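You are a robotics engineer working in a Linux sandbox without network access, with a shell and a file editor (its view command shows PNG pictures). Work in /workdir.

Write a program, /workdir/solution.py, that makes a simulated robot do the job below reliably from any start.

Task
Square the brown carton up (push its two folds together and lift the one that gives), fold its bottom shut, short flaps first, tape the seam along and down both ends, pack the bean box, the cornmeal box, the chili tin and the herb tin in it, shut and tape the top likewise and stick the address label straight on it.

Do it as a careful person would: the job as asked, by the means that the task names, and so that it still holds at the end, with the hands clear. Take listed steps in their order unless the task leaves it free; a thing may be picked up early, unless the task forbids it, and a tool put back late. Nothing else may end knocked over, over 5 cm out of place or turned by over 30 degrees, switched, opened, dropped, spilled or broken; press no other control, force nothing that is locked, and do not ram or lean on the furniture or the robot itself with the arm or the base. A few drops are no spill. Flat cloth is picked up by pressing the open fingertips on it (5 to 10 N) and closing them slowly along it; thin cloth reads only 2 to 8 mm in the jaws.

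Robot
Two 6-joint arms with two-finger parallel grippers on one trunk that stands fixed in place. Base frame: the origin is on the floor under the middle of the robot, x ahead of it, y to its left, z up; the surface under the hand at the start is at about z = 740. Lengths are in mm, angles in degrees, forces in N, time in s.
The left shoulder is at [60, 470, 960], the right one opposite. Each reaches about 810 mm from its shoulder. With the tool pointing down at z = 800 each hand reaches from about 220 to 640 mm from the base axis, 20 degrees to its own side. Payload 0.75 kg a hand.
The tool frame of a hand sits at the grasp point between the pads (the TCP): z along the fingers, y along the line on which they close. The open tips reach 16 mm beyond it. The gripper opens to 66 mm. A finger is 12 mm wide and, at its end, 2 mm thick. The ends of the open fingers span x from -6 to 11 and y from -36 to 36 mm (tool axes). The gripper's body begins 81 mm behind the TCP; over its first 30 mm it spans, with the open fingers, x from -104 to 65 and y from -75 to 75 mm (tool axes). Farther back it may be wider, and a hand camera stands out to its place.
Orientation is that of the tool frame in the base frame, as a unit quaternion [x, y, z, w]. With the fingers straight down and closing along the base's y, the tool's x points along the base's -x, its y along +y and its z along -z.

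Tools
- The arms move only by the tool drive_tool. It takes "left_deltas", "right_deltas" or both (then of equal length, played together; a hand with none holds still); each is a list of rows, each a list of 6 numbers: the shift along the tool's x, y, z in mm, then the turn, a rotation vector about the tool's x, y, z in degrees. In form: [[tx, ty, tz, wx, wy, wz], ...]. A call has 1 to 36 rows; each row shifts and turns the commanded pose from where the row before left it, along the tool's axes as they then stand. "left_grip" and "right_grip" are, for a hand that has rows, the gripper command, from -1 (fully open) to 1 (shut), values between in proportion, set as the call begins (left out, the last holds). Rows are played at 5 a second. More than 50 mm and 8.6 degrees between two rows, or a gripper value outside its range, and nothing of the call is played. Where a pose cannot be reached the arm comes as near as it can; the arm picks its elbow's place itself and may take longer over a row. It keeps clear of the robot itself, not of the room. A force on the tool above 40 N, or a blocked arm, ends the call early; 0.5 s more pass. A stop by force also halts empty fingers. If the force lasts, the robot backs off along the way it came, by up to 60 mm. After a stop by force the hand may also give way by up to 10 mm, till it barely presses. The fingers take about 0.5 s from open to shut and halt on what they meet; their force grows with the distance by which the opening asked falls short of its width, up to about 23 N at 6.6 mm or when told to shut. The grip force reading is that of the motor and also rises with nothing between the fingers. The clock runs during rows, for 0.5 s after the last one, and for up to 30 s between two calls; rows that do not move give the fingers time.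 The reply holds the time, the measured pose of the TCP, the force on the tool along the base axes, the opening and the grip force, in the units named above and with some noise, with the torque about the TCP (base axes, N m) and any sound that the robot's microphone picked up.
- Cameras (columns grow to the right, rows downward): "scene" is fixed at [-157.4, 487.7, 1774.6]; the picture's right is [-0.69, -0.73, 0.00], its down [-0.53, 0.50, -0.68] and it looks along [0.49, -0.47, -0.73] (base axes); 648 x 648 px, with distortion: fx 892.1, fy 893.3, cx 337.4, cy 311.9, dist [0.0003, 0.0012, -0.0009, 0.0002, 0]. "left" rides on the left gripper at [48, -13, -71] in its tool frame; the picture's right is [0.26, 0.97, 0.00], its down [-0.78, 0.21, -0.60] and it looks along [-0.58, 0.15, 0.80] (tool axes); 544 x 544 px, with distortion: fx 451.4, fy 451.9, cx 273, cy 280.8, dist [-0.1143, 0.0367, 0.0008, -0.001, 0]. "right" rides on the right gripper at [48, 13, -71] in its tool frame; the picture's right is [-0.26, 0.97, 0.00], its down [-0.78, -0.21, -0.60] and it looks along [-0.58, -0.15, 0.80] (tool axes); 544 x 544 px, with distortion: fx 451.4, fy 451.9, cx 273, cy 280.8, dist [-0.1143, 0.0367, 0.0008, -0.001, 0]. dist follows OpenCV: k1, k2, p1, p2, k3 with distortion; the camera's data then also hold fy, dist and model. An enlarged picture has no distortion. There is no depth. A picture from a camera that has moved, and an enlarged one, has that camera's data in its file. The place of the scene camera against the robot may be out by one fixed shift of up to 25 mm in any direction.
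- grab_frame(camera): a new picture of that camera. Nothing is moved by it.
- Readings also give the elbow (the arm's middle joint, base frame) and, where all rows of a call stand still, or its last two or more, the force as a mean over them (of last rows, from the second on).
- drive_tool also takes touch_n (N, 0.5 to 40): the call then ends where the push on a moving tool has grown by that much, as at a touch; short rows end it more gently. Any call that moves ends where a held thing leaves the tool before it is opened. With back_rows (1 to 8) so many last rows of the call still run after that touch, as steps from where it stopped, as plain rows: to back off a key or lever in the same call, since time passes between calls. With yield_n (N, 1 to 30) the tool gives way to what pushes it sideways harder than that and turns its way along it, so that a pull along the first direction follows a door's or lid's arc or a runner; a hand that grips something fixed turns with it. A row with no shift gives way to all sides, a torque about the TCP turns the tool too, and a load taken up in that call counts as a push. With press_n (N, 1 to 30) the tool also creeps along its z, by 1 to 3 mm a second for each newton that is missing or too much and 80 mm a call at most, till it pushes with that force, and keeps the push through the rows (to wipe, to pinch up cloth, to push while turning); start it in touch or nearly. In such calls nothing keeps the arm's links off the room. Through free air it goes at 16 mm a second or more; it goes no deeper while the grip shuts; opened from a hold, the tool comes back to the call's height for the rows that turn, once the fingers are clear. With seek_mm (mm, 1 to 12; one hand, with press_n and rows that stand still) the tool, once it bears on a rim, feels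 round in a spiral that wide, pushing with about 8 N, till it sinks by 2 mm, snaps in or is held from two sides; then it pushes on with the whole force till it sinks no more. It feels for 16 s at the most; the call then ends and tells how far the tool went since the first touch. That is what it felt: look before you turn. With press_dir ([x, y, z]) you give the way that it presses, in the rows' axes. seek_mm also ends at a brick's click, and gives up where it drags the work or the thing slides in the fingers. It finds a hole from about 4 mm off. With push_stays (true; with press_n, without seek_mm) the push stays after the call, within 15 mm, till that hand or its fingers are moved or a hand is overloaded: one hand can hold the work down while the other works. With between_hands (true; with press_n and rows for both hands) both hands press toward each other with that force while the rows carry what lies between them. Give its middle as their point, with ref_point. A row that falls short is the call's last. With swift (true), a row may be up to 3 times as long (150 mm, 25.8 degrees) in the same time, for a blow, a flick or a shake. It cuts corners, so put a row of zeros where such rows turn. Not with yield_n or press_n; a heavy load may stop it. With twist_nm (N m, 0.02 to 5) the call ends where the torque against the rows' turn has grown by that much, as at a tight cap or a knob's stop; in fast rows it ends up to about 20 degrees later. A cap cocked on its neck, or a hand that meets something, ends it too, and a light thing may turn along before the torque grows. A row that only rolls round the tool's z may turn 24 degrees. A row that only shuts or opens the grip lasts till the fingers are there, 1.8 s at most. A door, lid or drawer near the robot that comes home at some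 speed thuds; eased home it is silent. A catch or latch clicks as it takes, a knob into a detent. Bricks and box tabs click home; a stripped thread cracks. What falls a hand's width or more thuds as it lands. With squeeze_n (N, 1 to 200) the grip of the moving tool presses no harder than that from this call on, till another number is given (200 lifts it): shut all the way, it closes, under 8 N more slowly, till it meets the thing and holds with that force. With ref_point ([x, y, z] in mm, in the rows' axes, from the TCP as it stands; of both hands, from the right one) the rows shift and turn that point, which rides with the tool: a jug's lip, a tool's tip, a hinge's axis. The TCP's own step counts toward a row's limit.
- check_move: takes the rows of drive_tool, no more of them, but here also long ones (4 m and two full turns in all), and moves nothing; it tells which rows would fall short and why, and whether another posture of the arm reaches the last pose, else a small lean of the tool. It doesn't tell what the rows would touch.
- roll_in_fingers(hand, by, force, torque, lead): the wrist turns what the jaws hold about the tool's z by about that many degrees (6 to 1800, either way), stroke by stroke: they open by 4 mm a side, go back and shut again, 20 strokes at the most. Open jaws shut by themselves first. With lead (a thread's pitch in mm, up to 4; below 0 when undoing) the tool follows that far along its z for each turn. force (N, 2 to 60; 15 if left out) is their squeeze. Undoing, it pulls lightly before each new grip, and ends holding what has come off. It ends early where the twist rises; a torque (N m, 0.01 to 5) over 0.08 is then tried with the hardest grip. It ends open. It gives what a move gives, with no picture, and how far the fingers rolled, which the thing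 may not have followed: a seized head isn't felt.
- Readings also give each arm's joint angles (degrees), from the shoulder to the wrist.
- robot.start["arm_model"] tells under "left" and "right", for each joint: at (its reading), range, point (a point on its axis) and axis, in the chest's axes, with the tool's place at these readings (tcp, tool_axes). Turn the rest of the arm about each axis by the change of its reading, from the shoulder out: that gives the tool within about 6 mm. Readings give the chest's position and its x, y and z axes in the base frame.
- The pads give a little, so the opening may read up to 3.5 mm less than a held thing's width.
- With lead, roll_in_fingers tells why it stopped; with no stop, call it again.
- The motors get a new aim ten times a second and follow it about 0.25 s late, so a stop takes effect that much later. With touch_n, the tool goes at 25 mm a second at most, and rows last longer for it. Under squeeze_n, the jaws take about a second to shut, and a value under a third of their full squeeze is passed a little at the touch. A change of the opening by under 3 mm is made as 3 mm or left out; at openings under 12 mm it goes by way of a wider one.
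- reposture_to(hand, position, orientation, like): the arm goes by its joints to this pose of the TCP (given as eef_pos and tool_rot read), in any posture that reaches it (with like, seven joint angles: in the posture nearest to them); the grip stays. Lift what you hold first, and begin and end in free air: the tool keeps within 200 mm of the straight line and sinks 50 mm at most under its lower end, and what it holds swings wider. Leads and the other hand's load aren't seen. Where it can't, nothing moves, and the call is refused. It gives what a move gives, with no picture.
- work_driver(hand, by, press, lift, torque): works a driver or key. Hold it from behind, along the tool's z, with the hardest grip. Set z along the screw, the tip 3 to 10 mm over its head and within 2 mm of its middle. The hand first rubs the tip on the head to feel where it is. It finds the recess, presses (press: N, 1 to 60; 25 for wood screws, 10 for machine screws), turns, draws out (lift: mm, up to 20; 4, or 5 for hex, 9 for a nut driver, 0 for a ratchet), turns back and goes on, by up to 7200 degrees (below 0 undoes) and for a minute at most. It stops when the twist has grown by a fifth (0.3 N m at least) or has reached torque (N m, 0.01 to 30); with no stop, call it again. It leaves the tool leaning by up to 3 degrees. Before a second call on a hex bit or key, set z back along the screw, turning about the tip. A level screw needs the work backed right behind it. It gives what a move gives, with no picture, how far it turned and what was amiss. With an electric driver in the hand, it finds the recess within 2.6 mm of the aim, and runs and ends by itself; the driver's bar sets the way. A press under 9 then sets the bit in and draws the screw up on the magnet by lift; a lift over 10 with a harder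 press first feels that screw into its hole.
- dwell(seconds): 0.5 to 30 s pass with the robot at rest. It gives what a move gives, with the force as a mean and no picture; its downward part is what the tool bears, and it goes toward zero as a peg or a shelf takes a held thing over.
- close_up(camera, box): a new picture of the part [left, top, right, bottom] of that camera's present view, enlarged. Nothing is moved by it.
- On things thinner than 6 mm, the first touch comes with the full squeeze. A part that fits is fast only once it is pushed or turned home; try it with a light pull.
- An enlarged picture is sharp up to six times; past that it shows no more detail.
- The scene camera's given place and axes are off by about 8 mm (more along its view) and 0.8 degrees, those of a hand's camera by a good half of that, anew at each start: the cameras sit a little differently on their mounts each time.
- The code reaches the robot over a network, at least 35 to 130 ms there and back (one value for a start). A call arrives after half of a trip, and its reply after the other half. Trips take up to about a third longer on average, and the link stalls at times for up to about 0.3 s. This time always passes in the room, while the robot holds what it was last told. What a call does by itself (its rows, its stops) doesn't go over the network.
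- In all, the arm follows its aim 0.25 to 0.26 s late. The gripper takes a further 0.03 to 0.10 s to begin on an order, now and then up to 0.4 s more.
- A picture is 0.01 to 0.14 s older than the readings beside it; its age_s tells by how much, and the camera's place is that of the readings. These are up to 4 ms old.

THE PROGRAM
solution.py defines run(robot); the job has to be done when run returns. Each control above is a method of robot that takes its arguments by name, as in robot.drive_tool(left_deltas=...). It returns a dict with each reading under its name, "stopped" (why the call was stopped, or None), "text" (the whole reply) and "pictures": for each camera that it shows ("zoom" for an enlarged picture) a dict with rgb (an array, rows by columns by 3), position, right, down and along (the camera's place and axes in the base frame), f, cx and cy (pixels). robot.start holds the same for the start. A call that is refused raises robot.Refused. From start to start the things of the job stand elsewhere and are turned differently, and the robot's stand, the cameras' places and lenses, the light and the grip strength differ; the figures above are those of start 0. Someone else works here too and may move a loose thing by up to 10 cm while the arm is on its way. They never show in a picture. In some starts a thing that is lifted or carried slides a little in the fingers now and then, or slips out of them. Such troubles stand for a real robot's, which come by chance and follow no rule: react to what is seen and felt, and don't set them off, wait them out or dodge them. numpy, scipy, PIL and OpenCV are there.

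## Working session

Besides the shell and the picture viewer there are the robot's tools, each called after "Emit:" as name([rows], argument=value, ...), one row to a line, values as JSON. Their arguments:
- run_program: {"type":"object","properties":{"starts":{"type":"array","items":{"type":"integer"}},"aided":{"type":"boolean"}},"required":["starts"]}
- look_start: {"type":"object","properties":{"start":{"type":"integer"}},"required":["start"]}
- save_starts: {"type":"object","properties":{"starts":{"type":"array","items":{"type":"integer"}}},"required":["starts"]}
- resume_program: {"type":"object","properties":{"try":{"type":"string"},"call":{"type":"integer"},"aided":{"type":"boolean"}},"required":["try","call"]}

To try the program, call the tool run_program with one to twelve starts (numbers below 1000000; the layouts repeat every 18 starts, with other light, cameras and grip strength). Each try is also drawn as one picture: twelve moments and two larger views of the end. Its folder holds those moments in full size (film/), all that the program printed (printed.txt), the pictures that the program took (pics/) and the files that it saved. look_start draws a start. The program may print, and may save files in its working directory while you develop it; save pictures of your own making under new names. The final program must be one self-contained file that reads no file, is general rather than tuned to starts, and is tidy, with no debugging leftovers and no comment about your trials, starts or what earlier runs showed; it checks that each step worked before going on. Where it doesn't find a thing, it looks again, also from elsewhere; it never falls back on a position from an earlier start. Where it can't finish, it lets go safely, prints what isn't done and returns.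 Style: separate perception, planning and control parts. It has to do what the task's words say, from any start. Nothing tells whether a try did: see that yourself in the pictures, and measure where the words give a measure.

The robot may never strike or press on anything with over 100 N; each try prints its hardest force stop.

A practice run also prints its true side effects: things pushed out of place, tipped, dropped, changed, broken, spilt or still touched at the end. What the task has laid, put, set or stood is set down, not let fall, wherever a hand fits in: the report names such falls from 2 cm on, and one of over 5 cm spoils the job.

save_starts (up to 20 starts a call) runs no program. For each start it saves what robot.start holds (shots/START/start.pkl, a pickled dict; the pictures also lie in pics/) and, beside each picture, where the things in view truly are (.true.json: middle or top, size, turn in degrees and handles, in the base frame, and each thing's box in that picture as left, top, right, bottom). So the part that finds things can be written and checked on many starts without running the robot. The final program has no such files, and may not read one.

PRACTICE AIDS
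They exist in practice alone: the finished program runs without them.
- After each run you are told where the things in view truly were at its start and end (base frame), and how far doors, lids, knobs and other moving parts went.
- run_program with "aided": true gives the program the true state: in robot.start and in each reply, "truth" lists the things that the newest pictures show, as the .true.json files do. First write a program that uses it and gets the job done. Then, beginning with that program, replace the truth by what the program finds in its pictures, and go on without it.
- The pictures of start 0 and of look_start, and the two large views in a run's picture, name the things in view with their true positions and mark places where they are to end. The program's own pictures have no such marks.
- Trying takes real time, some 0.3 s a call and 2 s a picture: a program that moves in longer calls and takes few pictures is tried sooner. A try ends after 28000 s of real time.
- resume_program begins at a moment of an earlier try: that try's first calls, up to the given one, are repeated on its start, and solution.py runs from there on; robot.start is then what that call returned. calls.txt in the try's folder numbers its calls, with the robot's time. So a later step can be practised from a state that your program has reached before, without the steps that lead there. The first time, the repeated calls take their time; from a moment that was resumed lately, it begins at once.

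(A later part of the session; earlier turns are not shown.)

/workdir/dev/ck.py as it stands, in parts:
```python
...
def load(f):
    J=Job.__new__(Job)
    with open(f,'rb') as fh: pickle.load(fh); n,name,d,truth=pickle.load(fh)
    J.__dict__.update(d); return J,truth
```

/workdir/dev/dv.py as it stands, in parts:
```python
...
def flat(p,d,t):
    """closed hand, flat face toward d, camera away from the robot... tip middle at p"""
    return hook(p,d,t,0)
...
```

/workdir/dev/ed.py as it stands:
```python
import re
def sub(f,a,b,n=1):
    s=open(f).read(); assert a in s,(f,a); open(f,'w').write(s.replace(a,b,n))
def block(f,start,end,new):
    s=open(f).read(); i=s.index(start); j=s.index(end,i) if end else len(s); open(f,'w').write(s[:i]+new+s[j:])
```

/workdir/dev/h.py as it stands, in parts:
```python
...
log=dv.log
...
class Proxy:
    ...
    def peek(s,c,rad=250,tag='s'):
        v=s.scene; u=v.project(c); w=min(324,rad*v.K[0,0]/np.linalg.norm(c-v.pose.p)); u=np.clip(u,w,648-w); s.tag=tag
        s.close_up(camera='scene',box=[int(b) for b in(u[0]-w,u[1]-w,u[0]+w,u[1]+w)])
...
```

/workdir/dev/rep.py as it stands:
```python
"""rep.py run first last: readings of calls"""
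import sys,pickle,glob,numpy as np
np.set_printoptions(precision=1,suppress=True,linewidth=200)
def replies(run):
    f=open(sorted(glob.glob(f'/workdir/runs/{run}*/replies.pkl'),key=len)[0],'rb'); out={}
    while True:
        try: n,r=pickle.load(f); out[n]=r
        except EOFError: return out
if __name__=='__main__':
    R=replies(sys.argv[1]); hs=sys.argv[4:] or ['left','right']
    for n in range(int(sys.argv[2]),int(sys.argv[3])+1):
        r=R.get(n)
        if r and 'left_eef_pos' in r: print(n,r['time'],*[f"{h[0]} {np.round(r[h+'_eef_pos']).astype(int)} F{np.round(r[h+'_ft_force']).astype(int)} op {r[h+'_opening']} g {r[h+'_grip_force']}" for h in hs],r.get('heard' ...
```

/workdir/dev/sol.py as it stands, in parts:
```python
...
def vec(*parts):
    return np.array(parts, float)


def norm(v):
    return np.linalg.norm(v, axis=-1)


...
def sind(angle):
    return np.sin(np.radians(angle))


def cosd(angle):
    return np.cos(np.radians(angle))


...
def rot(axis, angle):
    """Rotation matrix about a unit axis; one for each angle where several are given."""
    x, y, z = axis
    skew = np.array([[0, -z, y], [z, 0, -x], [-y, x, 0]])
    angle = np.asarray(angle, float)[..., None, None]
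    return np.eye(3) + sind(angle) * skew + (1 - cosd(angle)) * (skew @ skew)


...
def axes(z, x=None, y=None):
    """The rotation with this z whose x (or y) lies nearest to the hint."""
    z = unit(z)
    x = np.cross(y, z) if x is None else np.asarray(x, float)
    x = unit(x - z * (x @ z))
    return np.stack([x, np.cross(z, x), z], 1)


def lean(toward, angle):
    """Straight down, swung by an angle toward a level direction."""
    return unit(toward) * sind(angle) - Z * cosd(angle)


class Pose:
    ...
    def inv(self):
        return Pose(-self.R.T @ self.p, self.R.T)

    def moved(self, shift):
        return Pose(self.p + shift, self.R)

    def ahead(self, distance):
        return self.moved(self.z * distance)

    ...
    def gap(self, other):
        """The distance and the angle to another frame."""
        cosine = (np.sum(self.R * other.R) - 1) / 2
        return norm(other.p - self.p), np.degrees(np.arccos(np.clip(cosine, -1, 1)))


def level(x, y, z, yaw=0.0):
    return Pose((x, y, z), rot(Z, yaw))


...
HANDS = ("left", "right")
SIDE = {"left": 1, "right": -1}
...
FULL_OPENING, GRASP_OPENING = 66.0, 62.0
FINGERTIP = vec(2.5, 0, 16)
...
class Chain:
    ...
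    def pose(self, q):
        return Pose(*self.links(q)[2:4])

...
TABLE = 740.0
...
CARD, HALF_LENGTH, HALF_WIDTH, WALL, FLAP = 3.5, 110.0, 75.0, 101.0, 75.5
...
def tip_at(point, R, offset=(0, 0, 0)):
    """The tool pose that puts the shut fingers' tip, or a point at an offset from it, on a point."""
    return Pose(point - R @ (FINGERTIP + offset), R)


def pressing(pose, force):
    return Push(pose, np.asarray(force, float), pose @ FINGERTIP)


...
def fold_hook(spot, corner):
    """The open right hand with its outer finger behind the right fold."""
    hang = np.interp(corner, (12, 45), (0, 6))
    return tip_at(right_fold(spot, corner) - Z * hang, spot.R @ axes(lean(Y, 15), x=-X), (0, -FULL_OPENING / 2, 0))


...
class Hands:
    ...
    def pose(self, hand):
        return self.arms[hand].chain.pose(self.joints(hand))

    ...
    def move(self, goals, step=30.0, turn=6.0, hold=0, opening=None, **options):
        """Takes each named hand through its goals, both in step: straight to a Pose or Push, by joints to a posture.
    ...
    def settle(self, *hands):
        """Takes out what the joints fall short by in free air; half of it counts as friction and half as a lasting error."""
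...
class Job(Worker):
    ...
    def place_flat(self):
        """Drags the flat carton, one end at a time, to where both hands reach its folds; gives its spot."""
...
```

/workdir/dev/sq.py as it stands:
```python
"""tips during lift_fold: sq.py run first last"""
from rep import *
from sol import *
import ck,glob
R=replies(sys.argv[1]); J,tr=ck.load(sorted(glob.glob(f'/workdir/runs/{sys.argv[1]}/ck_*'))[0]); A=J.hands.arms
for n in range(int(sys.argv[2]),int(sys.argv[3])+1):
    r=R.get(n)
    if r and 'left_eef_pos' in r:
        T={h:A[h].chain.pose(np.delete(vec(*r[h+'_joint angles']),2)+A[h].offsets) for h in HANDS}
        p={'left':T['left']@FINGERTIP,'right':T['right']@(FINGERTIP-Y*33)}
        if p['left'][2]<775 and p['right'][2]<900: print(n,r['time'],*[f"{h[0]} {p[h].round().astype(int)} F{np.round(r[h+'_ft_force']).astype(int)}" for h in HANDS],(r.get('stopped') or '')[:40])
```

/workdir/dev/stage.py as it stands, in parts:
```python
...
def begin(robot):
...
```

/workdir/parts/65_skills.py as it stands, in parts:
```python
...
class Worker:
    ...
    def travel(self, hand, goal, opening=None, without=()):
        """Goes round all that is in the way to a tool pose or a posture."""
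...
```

```bash
cd /workdir; cat parts/30_things.py; cat dev/t_sites.py | head -30; cat dev/lay.py | head -20; cat dev/ck.py
```

```text
# ======================================================================================================================
# Models: the things
# ======================================================================================================================

TABLE = 740.0
BASE = Pose()
TABLE_BLOCK, PLATFORM = Box(BASE, (150, -1200, 0), (1200, 1200, TABLE)), Box(BASE, (-500, -700, 0), (185, 700, 830))
COLUMNS = [Box(Pose(Chain(hand).shoulder), (-55, -55, -130), (55, 55, 60)) for hand in HANDS]

FAR, LEFT, NEAR, RIGHT, TOP = range(5)
CARD, HALF_LENGTH, HALF_WIDTH, WALL, FLAP = 3.5, 110.0, 75.0, 101.0, 75.5
# Tape is heard to come off the gun once for each stretch of about this length. It goes so far down each end.
TAPE_STRETCH, END_TAPE = 18.3, 50.0


class Carton:
    """The carton as panels. Its frame sits amid the rim that is worked on, z out of that end and x along the seam.

    corner is the angle between the walls (90 when square); upper and lower are the flaps' angles at that end and at
    the other one, 0 in line with their walls and 90 shut.
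    """

    def __init__(self, pose, corner=90.0, upper=(0, 0, 0, 0), lower=(0, 0, 0, 0)):
        self.pose, self.corner, self.upper, self.lower = pose, corner, vec(*upper), vec(*lower)

    @classmethod
    def lying(cls, spot, corner):
        """On a long wall, whose middle and long edge the level frame spot gives, its bottom flaps toward -x."""
        middle = vec(-WALL / 2, -HALF_WIDTH * cosd(corner), CARD + HALF_WIDTH * sind(corner))
        return cls(spot @ Pose(middle, axes(-X, x=Y)), corner)

    @classmethod
    def standing(cls, spot, corner, upper, upright):
        """On its shut bottom, or else on its top flaps, over the level frame spot."""
        height = WALL + (CARD / 2 if upright else FLAP)
        return cls(spot @ Pose(Z * height), corner, upper, [90 * upright] * 4)

    def wall(self, side):
        """The frame amid a wall's upper hinge: y along it, x outward. Also the wall's half length and its inset."""
        across = vec(cosd(self.corner), sind(self.corner), 0)
        out, middle, half, inset = ((np.cross(across, Z), X * HALF_LENGTH, HALF_WIDTH, CARD) if side in (FAR, NEAR)
                                    else (Y, across * HALF_WIDTH, HALF_LENGTH, 0))
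        sign = 1 if side in (FAR, LEFT) else -1
        return self.pose @ Pose(sign * (middle + out * CARD / 2) - Z * inset, axes(Z, x=sign * out)), half, inset

    def hinge(self, side):
        return self.wall(side)[0]

    def flap(self, side, angle=None):
        frame, half, inset = self.wall(side)
        turn = Pose(R=rot(Y, -(self.upper[side] if angle is None else angle)))
        half -= 3 if inset else 1
        return Box(frame @ turn, (-CARD / 2, -half, 0), (CARD / 2, half, FLAP))

    def body(self):
        """The walls, and the lower flaps with them."""
        panels = []
        for side in range(4):
            frame, half, inset = self.wall(side)
            depth = WALL - 2 * inset
            panels.append(Box(frame, (-CARD / 2, -half, -depth), (CARD / 2, half, 0)))
            half -= 3 if inset else 1
            panels.append(Box(frame @ Pose(-Z * depth, rot(Y, self.lower[side])), (-CARD / 2, -half, -FLAP),
                              (CARD / 2, half, 0)))
        return panels

    def blocks(self, without=()):
        return self.body() + [self.flap(side) for side in range(4) if side not in without]

    def solids(self):
        return [block.corners() for block in self.blocks()]

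    def stretches(self, face):
        """Frames amid each stretch of tape on a face, x out of the face and y across the tape."""
        if face == TOP:
            middles = np.arange(TAPE_STRETCH / 2 - HALF_LENGTH, HALF_LENGTH, TAPE_STRETCH)
            return [self.pose @ Pose((along, 0, CARD / 2), axes(X, x=Z)) for along in middles]
        return [self.hinge(face) @ Pose((CARD / 2, 0, CARD - END_TAPE * share)) for share in (1 / 6, 1 / 2, 5 / 6)]

    def with_flaps(self, angles):
        """The same carton with the upper flaps of a dict at other angles."""
        return Carton(self.pose, self.corner, [angles.get(side, self.upper[side]) for side in range(4)], self.lower)


def rectangle(x, y, z, middle=(0, 0)):
    """Points round a level rectangle of these half sides."""
    along, across = np.arange(-x, x, 1.0), np.arange(-y, y, 1.0)
    sides = [(t, y) for t in along] + [(-t, -y) for t in along] + [(x, -t) for t in across] + [(-x, t) for t in across]
    return np.c_[np.add(sides, middle), np.full(len(sides), z)]


def circle(radius, z, middle=(0, 0), count=90):
    angles = np.linspace(0, 360, count, endpoint=False)
    return np.c_[middle[0] + radius * cosd(angles), middle[1] + radius * sind(angles), np.full(count, z)]


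# A kind of loose thing, in a level frame on the table: blocks that hold it, the marks of its top (tint, weight,
# points), the turn after which it looks the same, the cell that it is sought with and the least score of a find.
Kind = namedtuple("Kind", "blocks marks period cell least")
GOODS_HEIGHT, GOODS_WIDTH, LABEL_HEIGHT, GUN_HEIGHT = 40.0, 50.0, 75.5, 29.0


def goods_kind(hue, length):
    """A box or, as long as it is wide, a tin: a white top in a coloured frame."""
    def ring(inset):
        if length == GOODS_WIDTH:
            return circle(GOODS_WIDTH / 2 - inset, GOODS_HEIGHT)
        return rectangle(length / 2 - inset, GOODS_WIDTH / 2 - inset, GOODS_HEIGHT)

    marks = [(hue, 1, ring(1.5)), (hue, -0.8, ring(5.5)), ("bright", 0.6, ring(5.5)), ("bright", -0.6, ring(1.5))]
    block = (-length / 2, -GOODS_WIDTH / 2, 0), (length / 2, GOODS_WIDTH / 2, GOODS_HEIGHT)
    return Kind([block], marks, 0 if length == GOODS_WIDTH else 180, 2.5, 0.55)


GOODS = {"bean box": goods_kind("blue", 105), "cornmeal box": goods_kind("yellow", 105),
         "chili tin": goods_kind("red", 50), "herb tin": goods_kind("green", 50)}

# The label on its feeder: the frame lies under the label's middle, x from its free end toward the feeder.
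LABEL = Kind([((-36, -61, 0), (87, 61, LABEL_HEIGHT)), ((-57, -38, LABEL_HEIGHT - 4), (0, 38, LABEL_HEIGHT))],
             [("bright", 1, rectangle(55, 36, LABEL_HEIGHT)), ("bright", -0.7, rectangle(59, 40, LABEL_HEIGHT)),
              ("bright", -0.6, rectangle(46, 49, LABEL_HEIGHT, (26, 0))[46 + 46:])], 360, 3.0, 0.2)

STUCK_LABEL = Kind([], [("bright", 1, rectangle(55, 36, 0)), ("bright", -1, rectangle(60, 41, 0))], 180, 3.0, 0.25)

# The tape gun on its side: the frame lies under the roller, x from the handle toward the roller, y toward the roll.
HANDLE, HANDLE_WIDTH, ROLL = (-230, 32.6), 22.0, (-108.5, 58)
GUN = Kind([((-295, 21, 13), (-165, 44, 45)), ((-165, 3, 0), (-53, 113, 58)), ((-60, -12, 0), (12, 45, 58))],
           [("red", 1, rectangle(62, 8, 45, HANDLE)), ("red", -0.5, rectangle(68, 14, 45, HANDLE)),
            ("red", 1, circle(33, 56, ROLL)), ("red", -1, circle(41, 56, ROLL))], 360, 4.0, 0.6)

# The flat carton, in the frame of Carton.lying.
FLAT = Kind([((-126, -262, 0), (126, 112, 12))],
            [("brown", 1, rectangle(120, 180, 8, (0, -75))), ("brown", -1, rectangle(133, 192, 8, (0, -75)))], 180, 6.0, 0.4)


KINDS = {**GOODS, "label": LABEL, "tape gun": GUN, "flat carton": FLAT}

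# Until the table has been seen, all of it counts as laden, and its far side as walled off.
UNSEEN = [Box(BASE, (150, -1200, 0), (1200, 1200, 835)), Box(Pose((570, 0, TABLE), rot(Y, 12)), (0, -900, 0), (300, 900, 340))]


def blocks_of(kind, spot):
    return [Box(spot, low, high) for low, high in kind.blocks]


class Scene:
    """What is known of the room: fixed blocks, the spot of each loose thing on the table, and the opened carton."""

    def __init__(self):
        self.fixed, self.spots, self.carton, self.bare = UNSEEN, {}, None, None

    def blocks(self, without=()):
        """All that is in the way, but for the named things; "table" and "carton" may be named too."""
        blocks = [PLATFORM, *COLUMNS] + self.fixed + ([] if "table" in without else [TABLE_BLOCK])
        blocks += [block for name, spot in self.spots.items() if name not in without for block in blocks_of(KINDS[name], spot)]
        return blocks if self.carton is None or "carton" in without else blocks + self.carton.blocks()
from data import *
import sys,time
def draw(sc,room,moves):
    im=np.full((560,1300,3),255,np.uint8); px=lambda p:(int(520-p[1]),int(760-p[0]))
    for p in sc.bare: cv2.circle(im,px(p),2,(200,230,200),-1)
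    def box(b,c,t=1): cv2.polylines(im,[cv2.convexHull(np.array([px(p) for p in b.corners()]))],True,c,t)
    for b in room: box(b,(255,200,120))
    for b in sc.blocks(['table'])[1:]: box(b,(0,0,0),2)
    for n,a,b in moves: box(blocks_of(GOODS[n],a)[0],(0,0,255)); cv2.line(im,px(a.p),px(b.p),(0,0,255))
    return cv2.resize(im,None,fx=.5,fy=.5,interpolation=cv2.INTER_AREA)
class Virt(Job):
    def __init__(s,sc): s.scene=sc; s.arms={h:Arm(h) for h in HANDS}; s.moves=[]
    def park(s,*h): pass
    def pick(s,h,n,g,k=BASE):
        s.held=n,g
        if k.gap(BASE)[1]>1: print('    skew',rotvec(k.R).round())
    def set_down(s,h,p):
        n,g=s.held; print('   ',n,h,p.p[:2].round(),round(p.yaw),'off',round(abs((g@FINGERTIP)[0])),'slant',round(np.degrees(np.arccos(-g.z[2])))); s.moves.append((n,s.scene.spots[n],p)); s.scene.spots[n]=p
if __name__=='__main__':
  ims=[]
  for s in sys.argv[1:]:
    J=Virt(pickle.load(open(f'/tmp/scene{s}.pkl','rb'))); t=time.time()
    try: J.make_room()
    except Trouble as e: print(e)
    si=J.sites; S=J.spaces([*GOODS,'flat carton','table'])
    print(s,[(v.p[:2].round().tolist(),round(v.yaw)) for v in si],round(rate_squaring(S,si.flat,si.tube)),round(rate_station(S,si.station)),round(time.time()-t,1))
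    ims.append(draw(J.scene,working_room(si,J.scene.spots['flat carton']),J.moves))
  while len(ims)%2: ims.append(ims[0]*0)
  cv2.imwrite('pics/a.jpg',np.vstack([np.hstack(ims[i:i+2]) for i in range(0,len(ims),2)]))
import json,glob,pickle
from dv import *
for s in range(18):
    T={}
    for f in glob.glob(f'shots/{s}/pics/*.true.json'):
        d=json.load(open(f)); d=d if isinstance(d,list) else d.get('things',d)
        for t in d: T[t['name']]=t
    st=pickle.load(open(f'shots/{s}/start.pkl','rb'))
    def p(n,y=True):
        t=T.get(n)
        if not t: return '   ?   '
        c=t.get('centre') or t.get('top'); return f"({c[0]:.0f},{c[1]:.0f}"+(f",{t.get('yaw',0):.0f})" if y else ')')
    c=T.get('brown carton',dict(centre=[0,0,0],yaw=0)); F=level(*c['centre'],c['yaw'])
    print(s,'car',p('brown carton'),'L',(F@[-110,0,0])[:2].round(),'R',(F@[260,0,0])[:2].round(),'bean',p('bean box'),'corn',p('cornmeal box'),'ch',p('chili tin',0),'he',p('herb tin',0),'gun',p('red tape gun'),'feed',p('label feeder'),'leaf',p('leaflet'),'cam',np.round(st['pictures']['scene']['position']))
from h import *
def load(f):
    J=Job.__new__(Job)
    with open(f,'rb') as fh: pickle.load(fh); n,name,d,truth=pickle.load(fh)
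    J.__dict__.update(d); return J,truth
```

```bash
cd /workdir; ls runs/104_start30/ | grep -v '^v[0-9]' | head -20; R=104_start30 N=1 ./last 3 520 v001_*.jpg $(ls runs/104_start30/v*_s.jpg | sed -n '2p;3p' | xargs -n1 basename); cat parts/50_routes.py
```

```text
calls.txt
ck_0066_01make_room.pkl
ck_0127_02square.pkl
exp_used.txt
film
film.png
log.txt
pics
printed.txt
replies.pkl
sol_used.txt
solution.py
/workdir/runs/104_start30
real time 599 cpu 44
# ======================================================================================================================
# Planning: room for the arms
# ======================================================================================================================

class Space:
    """The free room of one arm among blocks and beside the other arm."""

    MARGIN = 22.0

    def __init__(self, arm, blocks, other=None, opening=None):
        self.arm, self.blocks = arm, blocks
        self.tool = arm.tool_balls(opening)
        self.other = None if other is None else other.chain.balls(other.q, other.tool_balls())

    def clearances(self, postures):
        centres, radii = self.arm.chain.balls(postures, self.tool)
        room = np.min([block.distance(centres) for block in self.blocks], 0)
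        room[:, :Chain.SHOULDER_BALLS] = np.inf
        if self.other is not None:
            others, sizes = self.other[0][0], self.other[1]
            squares = np.sum(centres ** 2, -1)[..., None] + np.sum(others ** 2, -1) - 2 * centres @ others.T
            room = np.minimum(room, (np.sqrt(np.maximum(squares, 0)) - sizes - 8).min(-1))
        return (room - radii).min(-1)

    def rate(self, poses, enough=MARGIN):
        """How well a run of tool poses can be done: the least of clearance and joint slack, capped at enough."""
        postures = [self.arm.chain.solve(pose) for pose in poses]
        least = min(map(slack, postures))
        if least < 0 or np.abs(np.diff(postures, axis=0)).max(initial=0) > 130:
            return -1000.0
        reach = min(200 - q[2] for q in postures), min(q[2] - 22 for q in postures)
        return min(enough, 3 * least, 3 * min(reach), self.clearances(postures).min())

    def route(self, goal):
        """Postures to go through, by the joints, from the arm's aim to a goal posture.

        Near its ends a route may be as tight as they are. Where no roomy one is found, a tighter one has to do.
        """
        start, chain = self.arm.q, self.arm.chain
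        ends = self.clearances([start, goal])
        nodes = [start, goal]
        for q, rise, back in itertools.product((start, goal), (0, 40, 110, 200), (0, 25, 60)):
            nodes.append(chain.solve(chain.pose(q).ahead(-back).moved(Z * rise)) if rise or back else None)
        chance = np.random.default_rng(0)
        for margin, widening in ((self.MARGIN, 0.08),) * 2 + ((self.MARGIN, 0.035),) * 2 + ((16, 0.02), (12, 0.01), (8, 0)):
            for share, spread in zip(np.clip(chance.uniform(-0.2, 1.2, 25), 0, 1), chance.uniform(0.3, 1.4, 25)):
                stray = chance.normal(size=6) * (22, 18, 18, 30, 22, 35) - 18 * np.eye(6)[1]
                nodes.append(start + share * (goal - start) + spread * stray)
            nodes = nodes[:2] + [q for q in nodes[2:] if slack(q) > 2 and q[4] > 0]
            way = self.search(np.array(nodes), ends, margin, widening)
            if way is not None:
                return way
        raise Trouble(f"no free way for the {self.arm.hand} arm")

    def search(self, nodes, ends, margin, widening):
        """The shortest chain of free legs from the first node to the second, testing legs only as they are needed."""
        weights = vec(8, 8, 7, 3, 3.5, 1.5)
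        lengths = norm((nodes[:, None] - nodes) * weights)

        def free(postures):
            away = norm((postures[:, None] - nodes[:2]) * weights)
            return self.clearances(postures) >= np.minimum(margin, (ends - 2 + widening * away).min(1))

        usable = free(nodes)
        costs, passed = (lengths + 60) * np.outer(usable, usable), set()
        for _ in range(400):
            total, before = dijkstra(costs, indices=1, return_predecessors=True)
            if not np.isfinite(total[0]):
                return None
            way = [0]
            while way[-1] != 1:
                way.append(before[way[-1]])
            for a, b in zip(way, way[1:]):
                if (a, b) not in passed and not free(np.linspace(nodes[a], nodes[b], int(lengths[a, b] / 16) + 2)).all():
                    costs[a, b] = costs[b, a] = 0
                    break
                passed.add((a, b))
            else:
                return list(nodes[way[1:]])
        return None
```

View /workdir/pics/a.jpg

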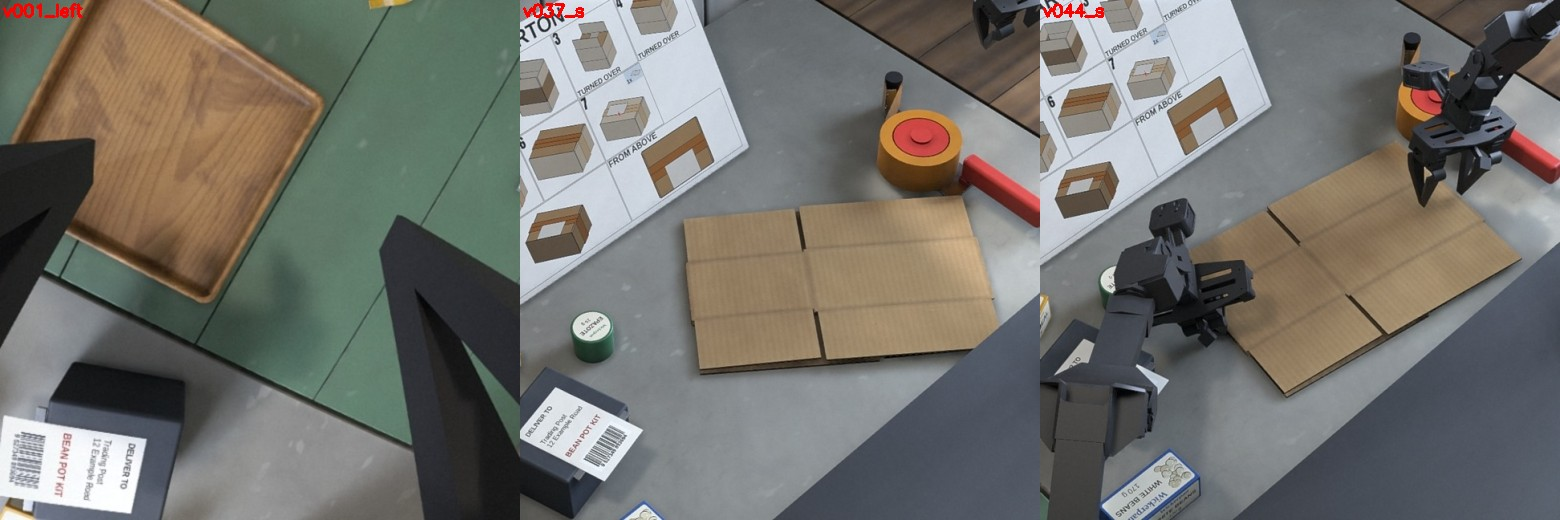

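```bash
cd /workdir; cat > dev/exp.py <<'EOF'
from stage import *
def run(robot):
    P,J,first=begin(robot); H=J.hands; P.quiet=True
    J.scene.carton=None
    spot=J.place_flat()
    def truth():
        P.peek(spot.p-Y*70,300); t=P.truth['brown carton']
        ang=[v['now'] for k,v in sorted(P.truth.items()) if 'now' in v and 'wall' in k]
        return level(*t['centre'][:2],TABLE,t['yaw']+90),ang,t.get('tilt')
    def stop(spot,corner,ln,roll):
        R=spot.R@axes(lean(-Y,ln),x=-X)@rot(Z,roll)
        low=(6*sind(abs(roll))+2*cosd(roll))*sind(ln)
        return tip_at(spot@vec(0,HALF_LENGTH+2,low),R)
    def tips(): return H.pose('left')@FINGERTIP,H.pose('right')@(FINGERTIP-Y*33)
    t0,a,_=truth(); log('est',spot.p,spot.yaw,'true',t0.p,t0.yaw,a); off=t0.inv()@spot
    for ln,roll in ((27,0),(20,0),(35,0),(22,15),(13,0),(27,0)):
        for rise in (-6,-4,-2,0,2,4):
            spot=truth()[0]@off
            if norm(spot.p-J.sites.flat.p)>25 or abs(spot.yaw-J.sites.flat.yaw)>7:
                H.move({h:H.pose(h).ahead(-50) for h in HANDS}); spot=J.place_flat()
            out={h:spot.y*SIDE[h] for h in HANDS}
            L=stop(spot,2,ln,roll); Rr=lambda ang:fold_hook(spot,ang).moved(Z*rise)
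            st={'left':L.moved(out['left']*8),'right':Rr(2).moved(out['right']*8)}
            if any(H.pose(h).gap(st[h])[0]>40 or H.pose(h).gap(st[h])[1]>4 for h in HANDS):
                for h,o in (('right',FULL_OPENING),('left',0)): J.travel(h,st[h].ahead(-50),o)
            H.move({h:st[h].moved(Z*6) for h in HANDS},step=12)
            H.move({'left':pressing(st['left'],-3*Z),'right':st['right']},step=4); H.settle('right')
            z0=tips()[1][2]; res=[]
            try:
                H.move({'left':pressing(L,4*out['right']-3*Z),'right':pressing(Rr(2),4*out['left'])},step=4,hold=1)
                z1=tips()[1][2]
                for f,ang in ((10,2),(12,5),(17,5),(22,5),(27,5)):
                    H.move({'left':pressing(L,f*out['right']-3*Z),'right':pressing(Rr(ang),f*out['left'])},step=5,hold=1)
                    a,b=tips(); d=norm(a-b)
                    if ang==2: z2=b[2]; d0=d; continue
                    _,an,tl=truth(); res.append(f"{f}N z{b[2]:.0f} d{d-d0:.1f} th{min(an):.1f}")
                    if min(an)>4.5 or d<d0-7: break
                H.move({'left':pressing(L,4*out['right']-3*Z),'right':pressing(Rr(5),4*out['left'])},step=5)
                H.move({'left':L,'right':Rr(2)},step=4)
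            except Trouble as e: res.append(str(e)[:40]); d=0; d0=100
            log(f'L{ln}/{roll} rise {rise} z {z0:.1f} {z1:.1f} {z2:.1f} d0 {d0:.1f} |',' | '.join(res))
            H.move({h:st[h].moved(out[h]*5+Z*14) for h in HANDS},step=8)
            if d<d0-7: break
EOF
cat dev/stub.py; grep -n "def travel" -A22 parts/65_skills.py; /workdir/py -c "
import ck
J,t=ck.load('runs/104_start28/ck_0103_02square.pkl'); print([(k,v.get('now')) for k,v in t.items() if 'now' in v]); print(t['brown carton'])"
```

```text
import sys, shutil, traceback
sys.path.insert(0,'/workdir/dev')
def run(robot):
    shutil.copy('/workdir/dev/exp.py','exp_used.txt'); shutil.copy('/workdir/dev/sol.py','sol_used.txt')
    import exp
    try: exp.run(robot)
    except Exception: exp.log(traceback.format_exc()[-900:])
38:    def travel(self, hand, goal, opening=None, without=()):
39-        """Goes round all that is in the way to a tool pose or a posture."""
40-        arm = self.arms[hand]
41-        q = arm.chain.solve(goal) if isinstance(goal, Pose) else goal
42-        if slack(q) < -1:
43-            raise Trouble(f"a pose is out of the {hand} arm's reach")
44-        if arm.adrift:
45-            self.hands.anchor(hand)
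46-        way, arm.trim = self.space(hand, without, opening).route(q), np.zeros(6)
47-        self.hands.move({hand: way}, step=40, turn=7.5, opening=None if opening is None else {hand: opening})
48-        if self.hands.pose(hand).gap(arm.aim)[0] > 25:
49-            self.hands.anchor(hand)
50-
51-    def park(self, *hands):
52-        for hand in hands:
53-            if np.abs(self.arms[hand].q - PARKED).max() > 5:
54-                self.travel(hand, PARKED)
55-
56-    def back_off(self, hand):
57-        """Draws a hand out of whatever it is at, the way that leaves it most room."""
58-        arm, pose = self.arms[hand], self.hands.pose(hand)
59-        space = self.space(hand, [arm.load.name] if arm.load else [])
60-        if space.clearances(self.hands.joints(hand))[0] < Space.MARGIN:
[('brown carton left bottom flap', 0.0), ('brown carton left wall', 2.0), ('brown carton front bottom flap', 0.0), ('brown carton left top flap', 0.0), ('brown carton back bottom flap', 0.0), ('brown carton back wall', 178.0), ('brown carton front top flap', 0.0), ('brown carton right bottom flap', -0.0), ('brown carton back top flap', 0.0), ('brown carton right wall', 2.0), ('brown carton right top flap', -0.0)]
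{'name': 'brown carton', 'centre': [372.0, -157.0, 742.0], 'size': [220.0, 101.0, 4.0], 'yaw': -90.0, 'tilt': 0, 'foot_top_z': [740.0, 743.0]}
```

Emit:
resume_program(try="104_start28", call=103, aided=true)

```text
start 28: the program ran to its end; ended at 279 s after 52 calls; force stops 1, the hardest at 44 N; side effects: parcel front bottom is still touched; picture: runs/105_start28/film.png
truly, at the start (base frame, mm): brown carton middle [372.0, -157.0, 742.0], turned -90.0 degrees; bean box middle [279.0, 132.0, 760.0], turned -108.0 degrees; brown carton inside top [327.0, -157.0, 818.0], turned -90.0 degrees; cornmeal box middle [417.0, 28.0, 760.0], turned 0.0 degrees; chili tin middle [519.0, -1.0, 760.0], turned 60.0 degrees; herb tin middle [386.0, 141.0, 760.0], turned -108.0 degrees; address label middle [502.0, 143.0, 815.0], turned -90.0 degrees; brown carton left bottom flap middle [287.0, -122.0, 748.0], turned to 0.0 degrees (shut 90.0, open 0.0); brown carton left wall middle [372.0, -122.0, 748.0], turned to 2.0 degrees (shut 90.0, open 0.0); brown carton front bottom flap middle [283.0, -157.0, 742.0], turned to 0.0 degrees (shut 90.0, open 0.0); label feeder middle [528.0, 143.0, 777.0], turned -90.0 degrees; brown carton left top flap middle [457.0, -122.0, 748.0], turned to 0.0 degrees (shut 90.0, open 0.0); brown carton back bottom flap middle [283.0, -307.0, 751.0], turned to 0.0 degrees (shut 90.0, open 0.0); brown carton back wall middle [372.0, -307.0, 751.0], turned to 178.0 degrees (shut 90.0, open 0.0); brown carton front top flap middle [461.0, -157.0, 742.0], turned to 0.0 degrees (shut 90.0, open 0.0); brown carton right bottom flap middle [287.0, -342.0, 744.0], turned to -0.0 degrees (shut 90.0, open 0.0)
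truly, at the end (base frame, mm): brown carton middle [352.0, 375.0, 898.0], turned -69.0 degrees; bean box middle [276.0, 88.0, 760.0], turned -112.0 degrees; cornmeal box middle [546.0, 316.0, 760.0], turned -26.0 degrees; chili tin middle [385.0, 262.0, 760.0], turned 136.0 degrees; herb tin middle [389.0, 134.0, 760.0], turned -113.0 degrees; address label middle [502.0, 142.0, 815.0], turned -90.0 degrees; brown carton left wall middle [352.0, 380.0, 948.0], turned to 20.3 degrees (shut 90.0, open 0.0); brown carton left top flap middle [430.0, 415.0, 944.0], turned to 0.0 degrees (shut 90.0, open 0.0); brown carton left bottom flap middle [275.0, 346.0, 953.0], turned to 0.0 degrees (shut 90.0, open 0.0); brown carton front top flap middle [433.0, 411.0, 894.0], turned to 0.3 degrees (shut 90.0, open 0.0); brown carton front bottom flap middle [271.0, 338.0, 903.0], turned to 0.1 degrees (shut 90.0, open 0.0); red tape gun middle [391.0, -545.0, 769.0], turned 5.0 degrees; brown carton back wall middle [404.0, 249.0, 832.0], turned to 159.7 degrees (shut 90.0, open 0.0); brown carton back top flap middle [485.0, 286.0, 826.0], turned to 1.1 degrees (shut 90.0, open 0.0); brown carton back bottom flap middle [323.0, 214.0, 836.0], turned to 1.1 degrees (shut 90.0, open 0.0); brown carton right wall middle [404.0, 244.0, 782.0], turned to 20.3 degrees (shut 90.0, open 0.0)
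truly, parts that move: brown carton left bottom flap turns from 90 (shut) to 0 (open) degrees: 0 at the start, 0 to 0 on the way, 0 at the end; brown carton left wall turns from 90 (shut) to 0 (open) degrees: 2 at the start, 2 to 24.5 on the way, 20.3 at the end; brown carton front bottom flap turns from 90 (shut) to 0 (open) degrees: 0 at the start, 0 to 0.2 on the way, 0.1 at the end; brown carton left top flap turns from 90 (shut) to 0 (open) degrees: 0 at the start, 0 to 0 on the way, 0 at the end; brown carton back bottom flap turns from 90 (shut) to 0 (open) degrees: 0 at the start, -0.8 to 1.2 on the way, 1.1 at the end; brown carton back wall turns from 90 (shut) to 0 (open) degrees: 178 at the start, 155.5 to 178 on the way, 159.7 at the end; brown carton front top flap turns from 90 (shut) to 0 (open) degrees: 0 at the start, 0 to 0.4 on the way, 0.3 at the end; brown carton right bottom flap turns from 90 (shut) to 0 (open) degrees: -0 at the start, -0 to 1.2 on the way, 1.2 at the end
```

```bash
cd /workdir; d=$(ls -dt runs/*_start* | head -1); grep -v "^   f" $d/log.txt | cut -c1-190 | tail -45
```

```text
resumed (np.float64(0.0), '/workdir/runs/104_start28/ck_0103_02square.pkl')
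est [ 368.1 -156.8  740. ] 0.24255123349152996 true [ 372. -157.  740.] 0.0 [178.0, 2.0, 2.0]
L27/0 rise -6 z 742.2 743.5 743.5 d0 370.1 | 12N z751 d0.4 th2.0 | 17N z751 d-0.9 th2.0 | 22N z751 d-1.0 th2.0 | 27N z752 d-1.1 th2.0
L27/0 rise -4 z 743.8 744.2 744.9 d0 370.1 | 12N z752 d-0.1 th2.0 | 17N z753 d-0.1 th2.0 | 22N z753 d-1.3 th2.0 | 27N z753 d-0.3 th2.0
  STOP 155 stopped in row 4 (left hand): the force on the tool passed its limit at 44 N (the readings are from after the stop); the commanded pose is now the measured one
ev/sol.py", line 1501, in tour
    self.travel(hand, vec(*q), FULL_OPENING)
    ~~~~~~~~~~~^^^^^^^^^^^^^^^^^^^^^^^^^^^^^
  File "/workdir/dev/sol.py", line 1452, in travel
    self.hands.move({hand: way}, step=40, turn=7.5, opening=None if opening is None else {hand: opening})
    ~~~~~~~~~~~~~~~^^^^^^^^^^^^^^^^^^^^^^^^^^^^^^^^^^^^^^^^^^^^^^^^^^^^^^^^^^^^^^^^^^^^^^^^^^^^^^^^^^^^^^
  File "/workdir/dev/sol.py", line 1355, in move
    self.play({hand: track[1:] + track[-1:] * hold for hand, track in tracks.items()}, opening or {}, options)
    ~~~~~~~~~^^^^^^^^^^^^^^^^^^^^^^^^^^^^^^^^^^^^^^^^^^^^^^^^^^^^^^^^^^^^^^^^^^^^^^^^^^^^^^^^^^^^^^^^^^^^^^^^^
  File "/workdir/dev/sol.py", line 1376, in play
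    raise Stopped(why)
sol.Stopped: stopped in row 4 (left hand): the force on the tool passed its limit at 44 N (the readings are from after the stop); the commanded pose is now the measured one
```

```bash
cd /workdir; ls runs/105_start28/v*jpg | wc -l; R=105_start28 N=1 ./last 4 400 v006_s.jpg v007_s.jpg v011_s.jpg v012_s.jpg v013*.jpg v014*.jpg v015*.jpg v016*.jpg; ./py dev/sq.py 105_start28 104 150 | cut -c1-120
```

```text
15
/workdir/runs/105_start28
Traceback (most recent call last):
  File "/workdir/dev/sq.py", line 5, in <module>
    R=replies(sys.argv[1]); J,tr=ck.load(sorted(glob.glob(f'/workdir/runs/{sys.argv[1]}/ck_*'))[0]); A=J.hands.arms
                                         ~~~~~~~~~~~~~~~~~~~~~~~~~~~~~~~~~~~~~~~~~~~~~~~~~~~~~~^^^
IndexError: list index out of range
```

View /workdir/pics/a.jpg

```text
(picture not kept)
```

```bash
cd /workdir; ls runs/105_start28/v*jpg | xargs -n1 basename | tr '\n' ' '; R=105_start28 N=1 ./last 4 400 $(ls runs/105_start28/v*jpg | tail -8 | xargs -n1 basename); cp runs/104_start28/ck_0103_02square.pkl runs/105_start28/ck_x; sed -i 's#sorted(glob.glob(f./workdir/runs/{sys.argv\[1\]}/ck_\*.))\[0\]#sorted(glob.glob("/workdir/runs/%s/ck_*"%sys.argv[1]))[0]#' dev/sq.py;  ./py dev/sq.py 105_start28 104 150 | cut -c1-120
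```

```text
v001_right.jpg v002_s.jpg v003_s.jpg v004_s.jpg v005_s.jpg v006_s.jpg v007_s.jpg v008_s.jpg v009_s.jpg v010_s.jpg v011_s.jpg v012_s.jpg v013_s.jpg v014_right.jpg v015_left.jpg /workdir/runs/105_start28

112 224.3 l [368 -39 748] F[-3  3  2] r [ 369 -424  748] F[2 0 2] 
113 225.7 l [367 -38 740] F[-2  3  4] r [ 368 -424  742] F[0 0 2] 
114 226.7 l [367 -38 740] F[-2  5  6] r [ 367 -425  741] F[-2  0 -2] 
115 228.0 l [367 -38 740] F[-3  5  7] r [ 370 -425  742] F[ 0  0 -2] 
116 229.8 l [367 -45 740] F[-4 10  6] r [ 371 -416  744] F[-1 -3 -1] 
117 231.4 l [369 -46 741] F[-1 13  5] r [ 371 -416  744] F[ -2 -12  -1] 
118 232.7 l [367 -46 740] F[ 0 12  3] r [ 371 -416  751] F[  1 -12  -3] 
120 234.3 l [367 -46 740] F[-2 20  3] r [ 372 -415  751] F[  0 -18  -2] 
122 235.8 l [367 -47 740] F[-1 24  1] r [ 372 -415  751] F[ -1 -21  -2] 
124 237.4 l [367 -47 740] F[ 1 27  2] r [ 372 -416  752] F[ -1 -28  -2] 
126 241.0 l [367 -47 741] F[-2  7  5] r [ 371 -416  752] F[-1 -6 -2] 
127 242.3 l [368 -47 741] F[1 2 6] r [ 374 -417  745] F[-2  0  0] 
128 243.5 l [365 -31 748] F[ 4 -5 -3] r [ 372 -428  757] F[ 4  0 -3] 
130 244.7 l [364 -20 741] F[ 3 -5 -2] r [ 375 -407  751] F[-2 -1  2] 
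131 246.1 l [364 -20 740] F[-1  2  4] r [ 375 -407  745] F[-3  0  2] 
132 247.1 l [365 -20 740] F[-2  3  7] r [ 376 -407  745] F[ 2  1 -1] 
133 248.2 l [365 -20 740] F[-2  2  8] r [ 373 -407  744] F[ 2  2 -2] 
134 250.0 l [365 -27 740] F[-4  9  5] r [ 372 -397  744] F[-2 -4  1] 
135 251.7 l [366 -28 740] F[-1 12  4] r [ 373 -398  745] F[ -2 -11   0] 
136 252.9 l [366 -29 740] F[-3 14  1] r [ 372 -398  752] F[  0 -12  -2] 
138 254.5 l [366 -29 740] F[ 0 19  4] r [ 373 -398  753] F[  1 -18  -2] 
140 256.0 l [366 -29 741] F[-3 25  5] r [ 374 -398  753] F[  1 -22  -3] 
142 257.6 l [366 -29 740] F[-1 28  1] r [ 374 -398  753] F[  0 -26  -2] 
144 261.0 l [367 -29 740] F[-1  8  5] r [ 375 -399  753] F[ 0 -4 -2] 
145 262.2 l [367 -29 740] F[-1  3  3] r [ 375 -399  746] F[-2 -1  3] 
146 263.5 l [362 -13 747] F[ 2 -5 -2] r [ 373 -412  759] F[ 3  1 -2] 
```

View /workdir/pics/a.jpg

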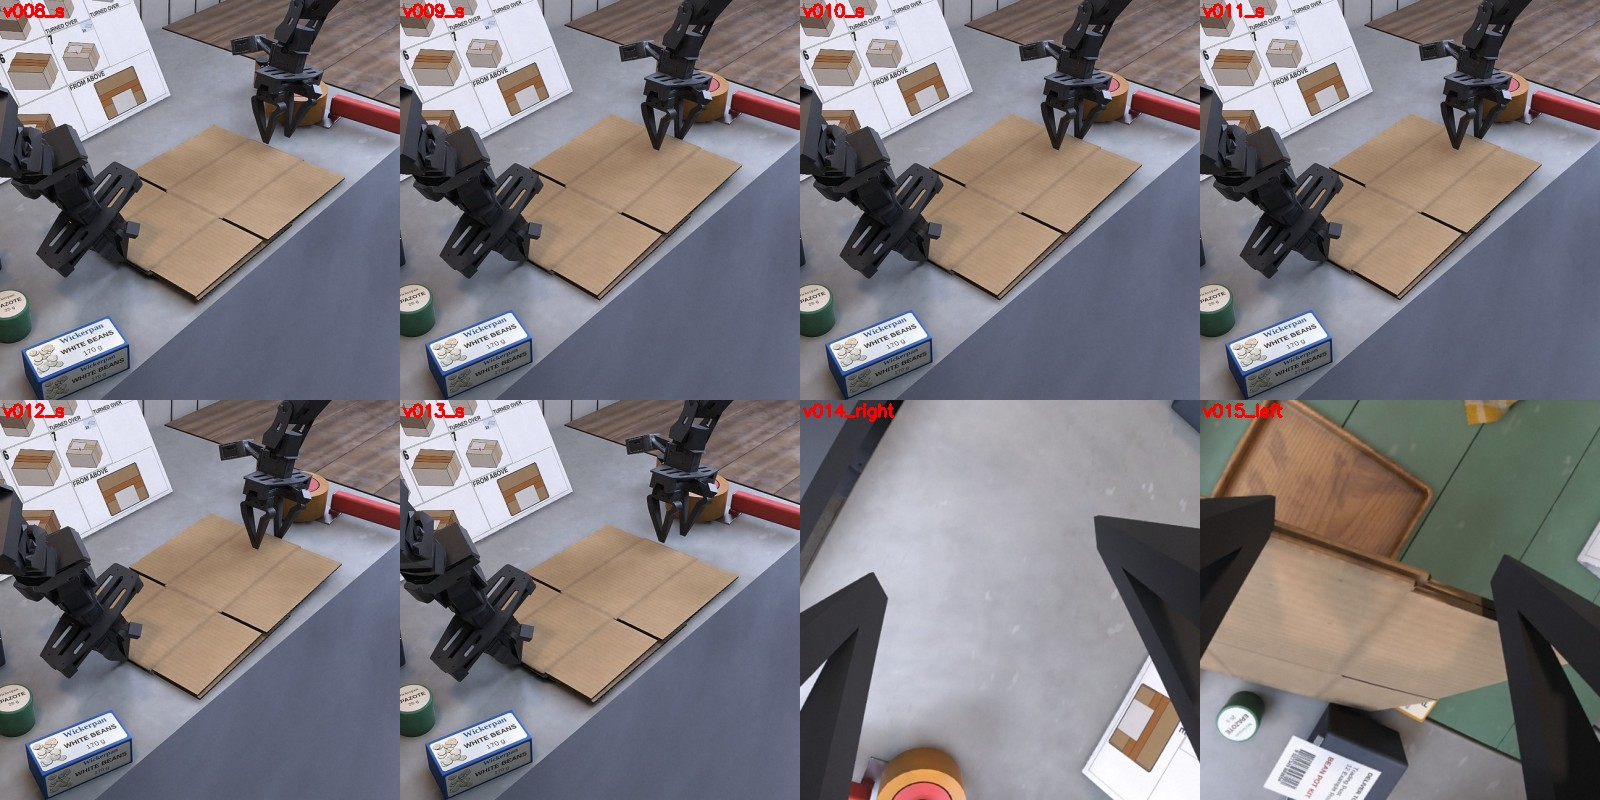

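```bash
cd /workdir; ./py - <<'EOF'
from ed import *
s=open('dev/exp.py').read()
s=s.replace("((27,0),(20,0),(35,0),(22,15),(13,0),(27,0))","((13,0),(9,0),(17,0),(21,0),(27,0),(35,0))")
s=s.replace("(-6,-4,-2,0,2,4)","(-5,-2.5,0,2,4)")
s=s.replace("""            H.move({h:st[h].moved(out[h]*5+Z*14) for h in HANDS},step=8)
""","""            top=fold_hook(spot,2).moved(spot.y*25+Z*3)
            H.move({'right':[st['right'].moved(Z*14),top.moved(Z*10),pressing(top,-10*Z)]},step=8,hold=1)
            H.move({'left':[L.moved(out['left']*18),st['left'].moved(out['left']*5+Z*14)]},step=5)
            H.move({'right':[top.moved(Z*12),st['right'].moved(out['right']*5+Z*14)]},step=8)
""")
s=s.replace("(22,5),(27,5)","(22,5),(26,5)").replace("log(f'L{ln}/{roll} rise","log(f'L{ln}/{roll} y{spot.p[1]:.0f} rise")
open('dev/exp.py','w').write(s)
EOF
```

```text
(no output)
```

Emit:
resume_program(try="104_start28", call=103, aided=true)

```text
start 28: the program ran to its end; ended at 1116 s after 588 calls; force stops 0; side effects: none; picture: runs/106_start28/film.png
truly, at the start (base frame, mm): brown carton middle [372.0, -157.0, 742.0], turned -90.0 degrees; bean box middle [279.0, 132.0, 760.0], turned -108.0 degrees; brown carton inside top [327.0, -157.0, 818.0], turned -90.0 degrees; cornmeal box middle [417.0, 28.0, 760.0], turned 0.0 degrees; chili tin middle [519.0, -1.0, 760.0], turned 60.0 degrees; herb tin middle [386.0, 141.0, 760.0], turned -108.0 degrees; address label middle [502.0, 143.0, 815.0], turned -90.0 degrees; brown carton left bottom flap middle [287.0, -122.0, 748.0], turned to 0.0 degrees (shut 90.0, open 0.0); brown carton left wall middle [372.0, -122.0, 748.0], turned to 2.0 degrees (shut 90.0, open 0.0); brown carton front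 bottom flap middle [283.0, -157.0, 742.0], turned to 0.0 degrees (shut 90.0, open 0.0); label feeder middle [528.0, 143.0, 777.0], turned -90.0 degrees; brown carton left top flap middle [457.0, -122.0, 748.0], turned to 0.0 degrees (shut 90.0, open 0.0); brown carton back bottom flap middle [283.0, -307.0, 751.0], turned to 0.0 degrees (shut 90.0, open 0.0); brown carton back wall middle [372.0, -307.0, 751.0], turned to 178.0 degrees (shut 90.0, open 0.0); brown carton front top flap middle [461.0, -157.0, 742.0], turned to 0.0 degrees (shut 90.0, open 0.0); brown carton right bottom flap middle [287.0, -342.0, 744.0], turned to -0.0 degrees (shut 90.0, open 0.0)
truly, at the end (base frame, mm): brown carton middle [494.0, 123.0, 832.0], turned -86.0 degrees; bean box middle [279.0, 132.0, 760.0], turned -108.0 degrees; brown carton inside top [450.0, 92.0, 903.0], turned -86.0 degrees; chili tin middle [393.0, 232.0, 760.0], turned 150.0 degrees; herb tin middle [386.0, 141.0, 760.0], turned -108.0 degrees; wooden tray middle [347.0, 390.0, 752.0], turned -90.0 degrees; brown carton right bottom flap middle [422.0, -56.0, 766.0], turned to 0.3 degrees (shut 90.0, open 0.0); brown carton back bottom flap middle [415.0, -26.0, 784.0], turned to 0.0 degrees (shut 90.0, open 0.0); red tape gun middle [391.0, -545.0, 769.0], turned 5.0 degrees; brown carton back wall middle [504.0, -20.0, 787.0], turned to 178.0 degrees (shut 90.0, open 0.0); leaflet middle [731.0, -222.0, 873.0], turned -90.0 degrees; brown carton left bottom flap middle [407.0, 148.0, 849.0], turned to 0.2 degrees (shut 90.0, open 0.0); brown carton left wall middle [492.0, 153.0, 851.0], turned to 2.0 degrees (shut 90.0, open 0.0); brown carton back top flap middle [593.0, -15.0, 789.0], turned to -0.1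 degrees (shut 90.0, open 0.0)
truly, parts that move: brown carton left bottom flap turns from 90 (shut) to 0 (open) degrees: 0 at the start, 0 to 0.2 on the way, 0.2 at the end; brown carton left wall turns from 90 (shut) to 0 (open) degrees: 2 at the start, 2 to 5.8 on the way, 2 at the end; brown carton front bottom flap turns from 90 (shut) to 0 (open) degrees: 0 at the start, -0.1 to 0.1 on the way, -0.1 at the end; brown carton left top flap turns from 90 (shut) to 0 (open) degrees: 0 at the start, 0 to 0.1 on the way, 0.1 at the end; brown carton back bottom flap turns from 90 (shut) to 0 (open) degrees: 0 at the start, 0 to 0 on the way, 0 at the end; brown carton back wall turns from 90 (shut) to 0 (open) degrees: 178 at the start, 174.2 to 178 on the way, 178 at the end; brown carton front top flap turns from 90 (shut) to 0 (open) degrees: 0 at the start, 0 to 0.1 on the way, 0.1 at the end; brown carton right bottom flap turns from 90 (shut) to 0 (open) degrees: -0 at the start, -0 to 0.4 on the way, 0.3 at the end
```

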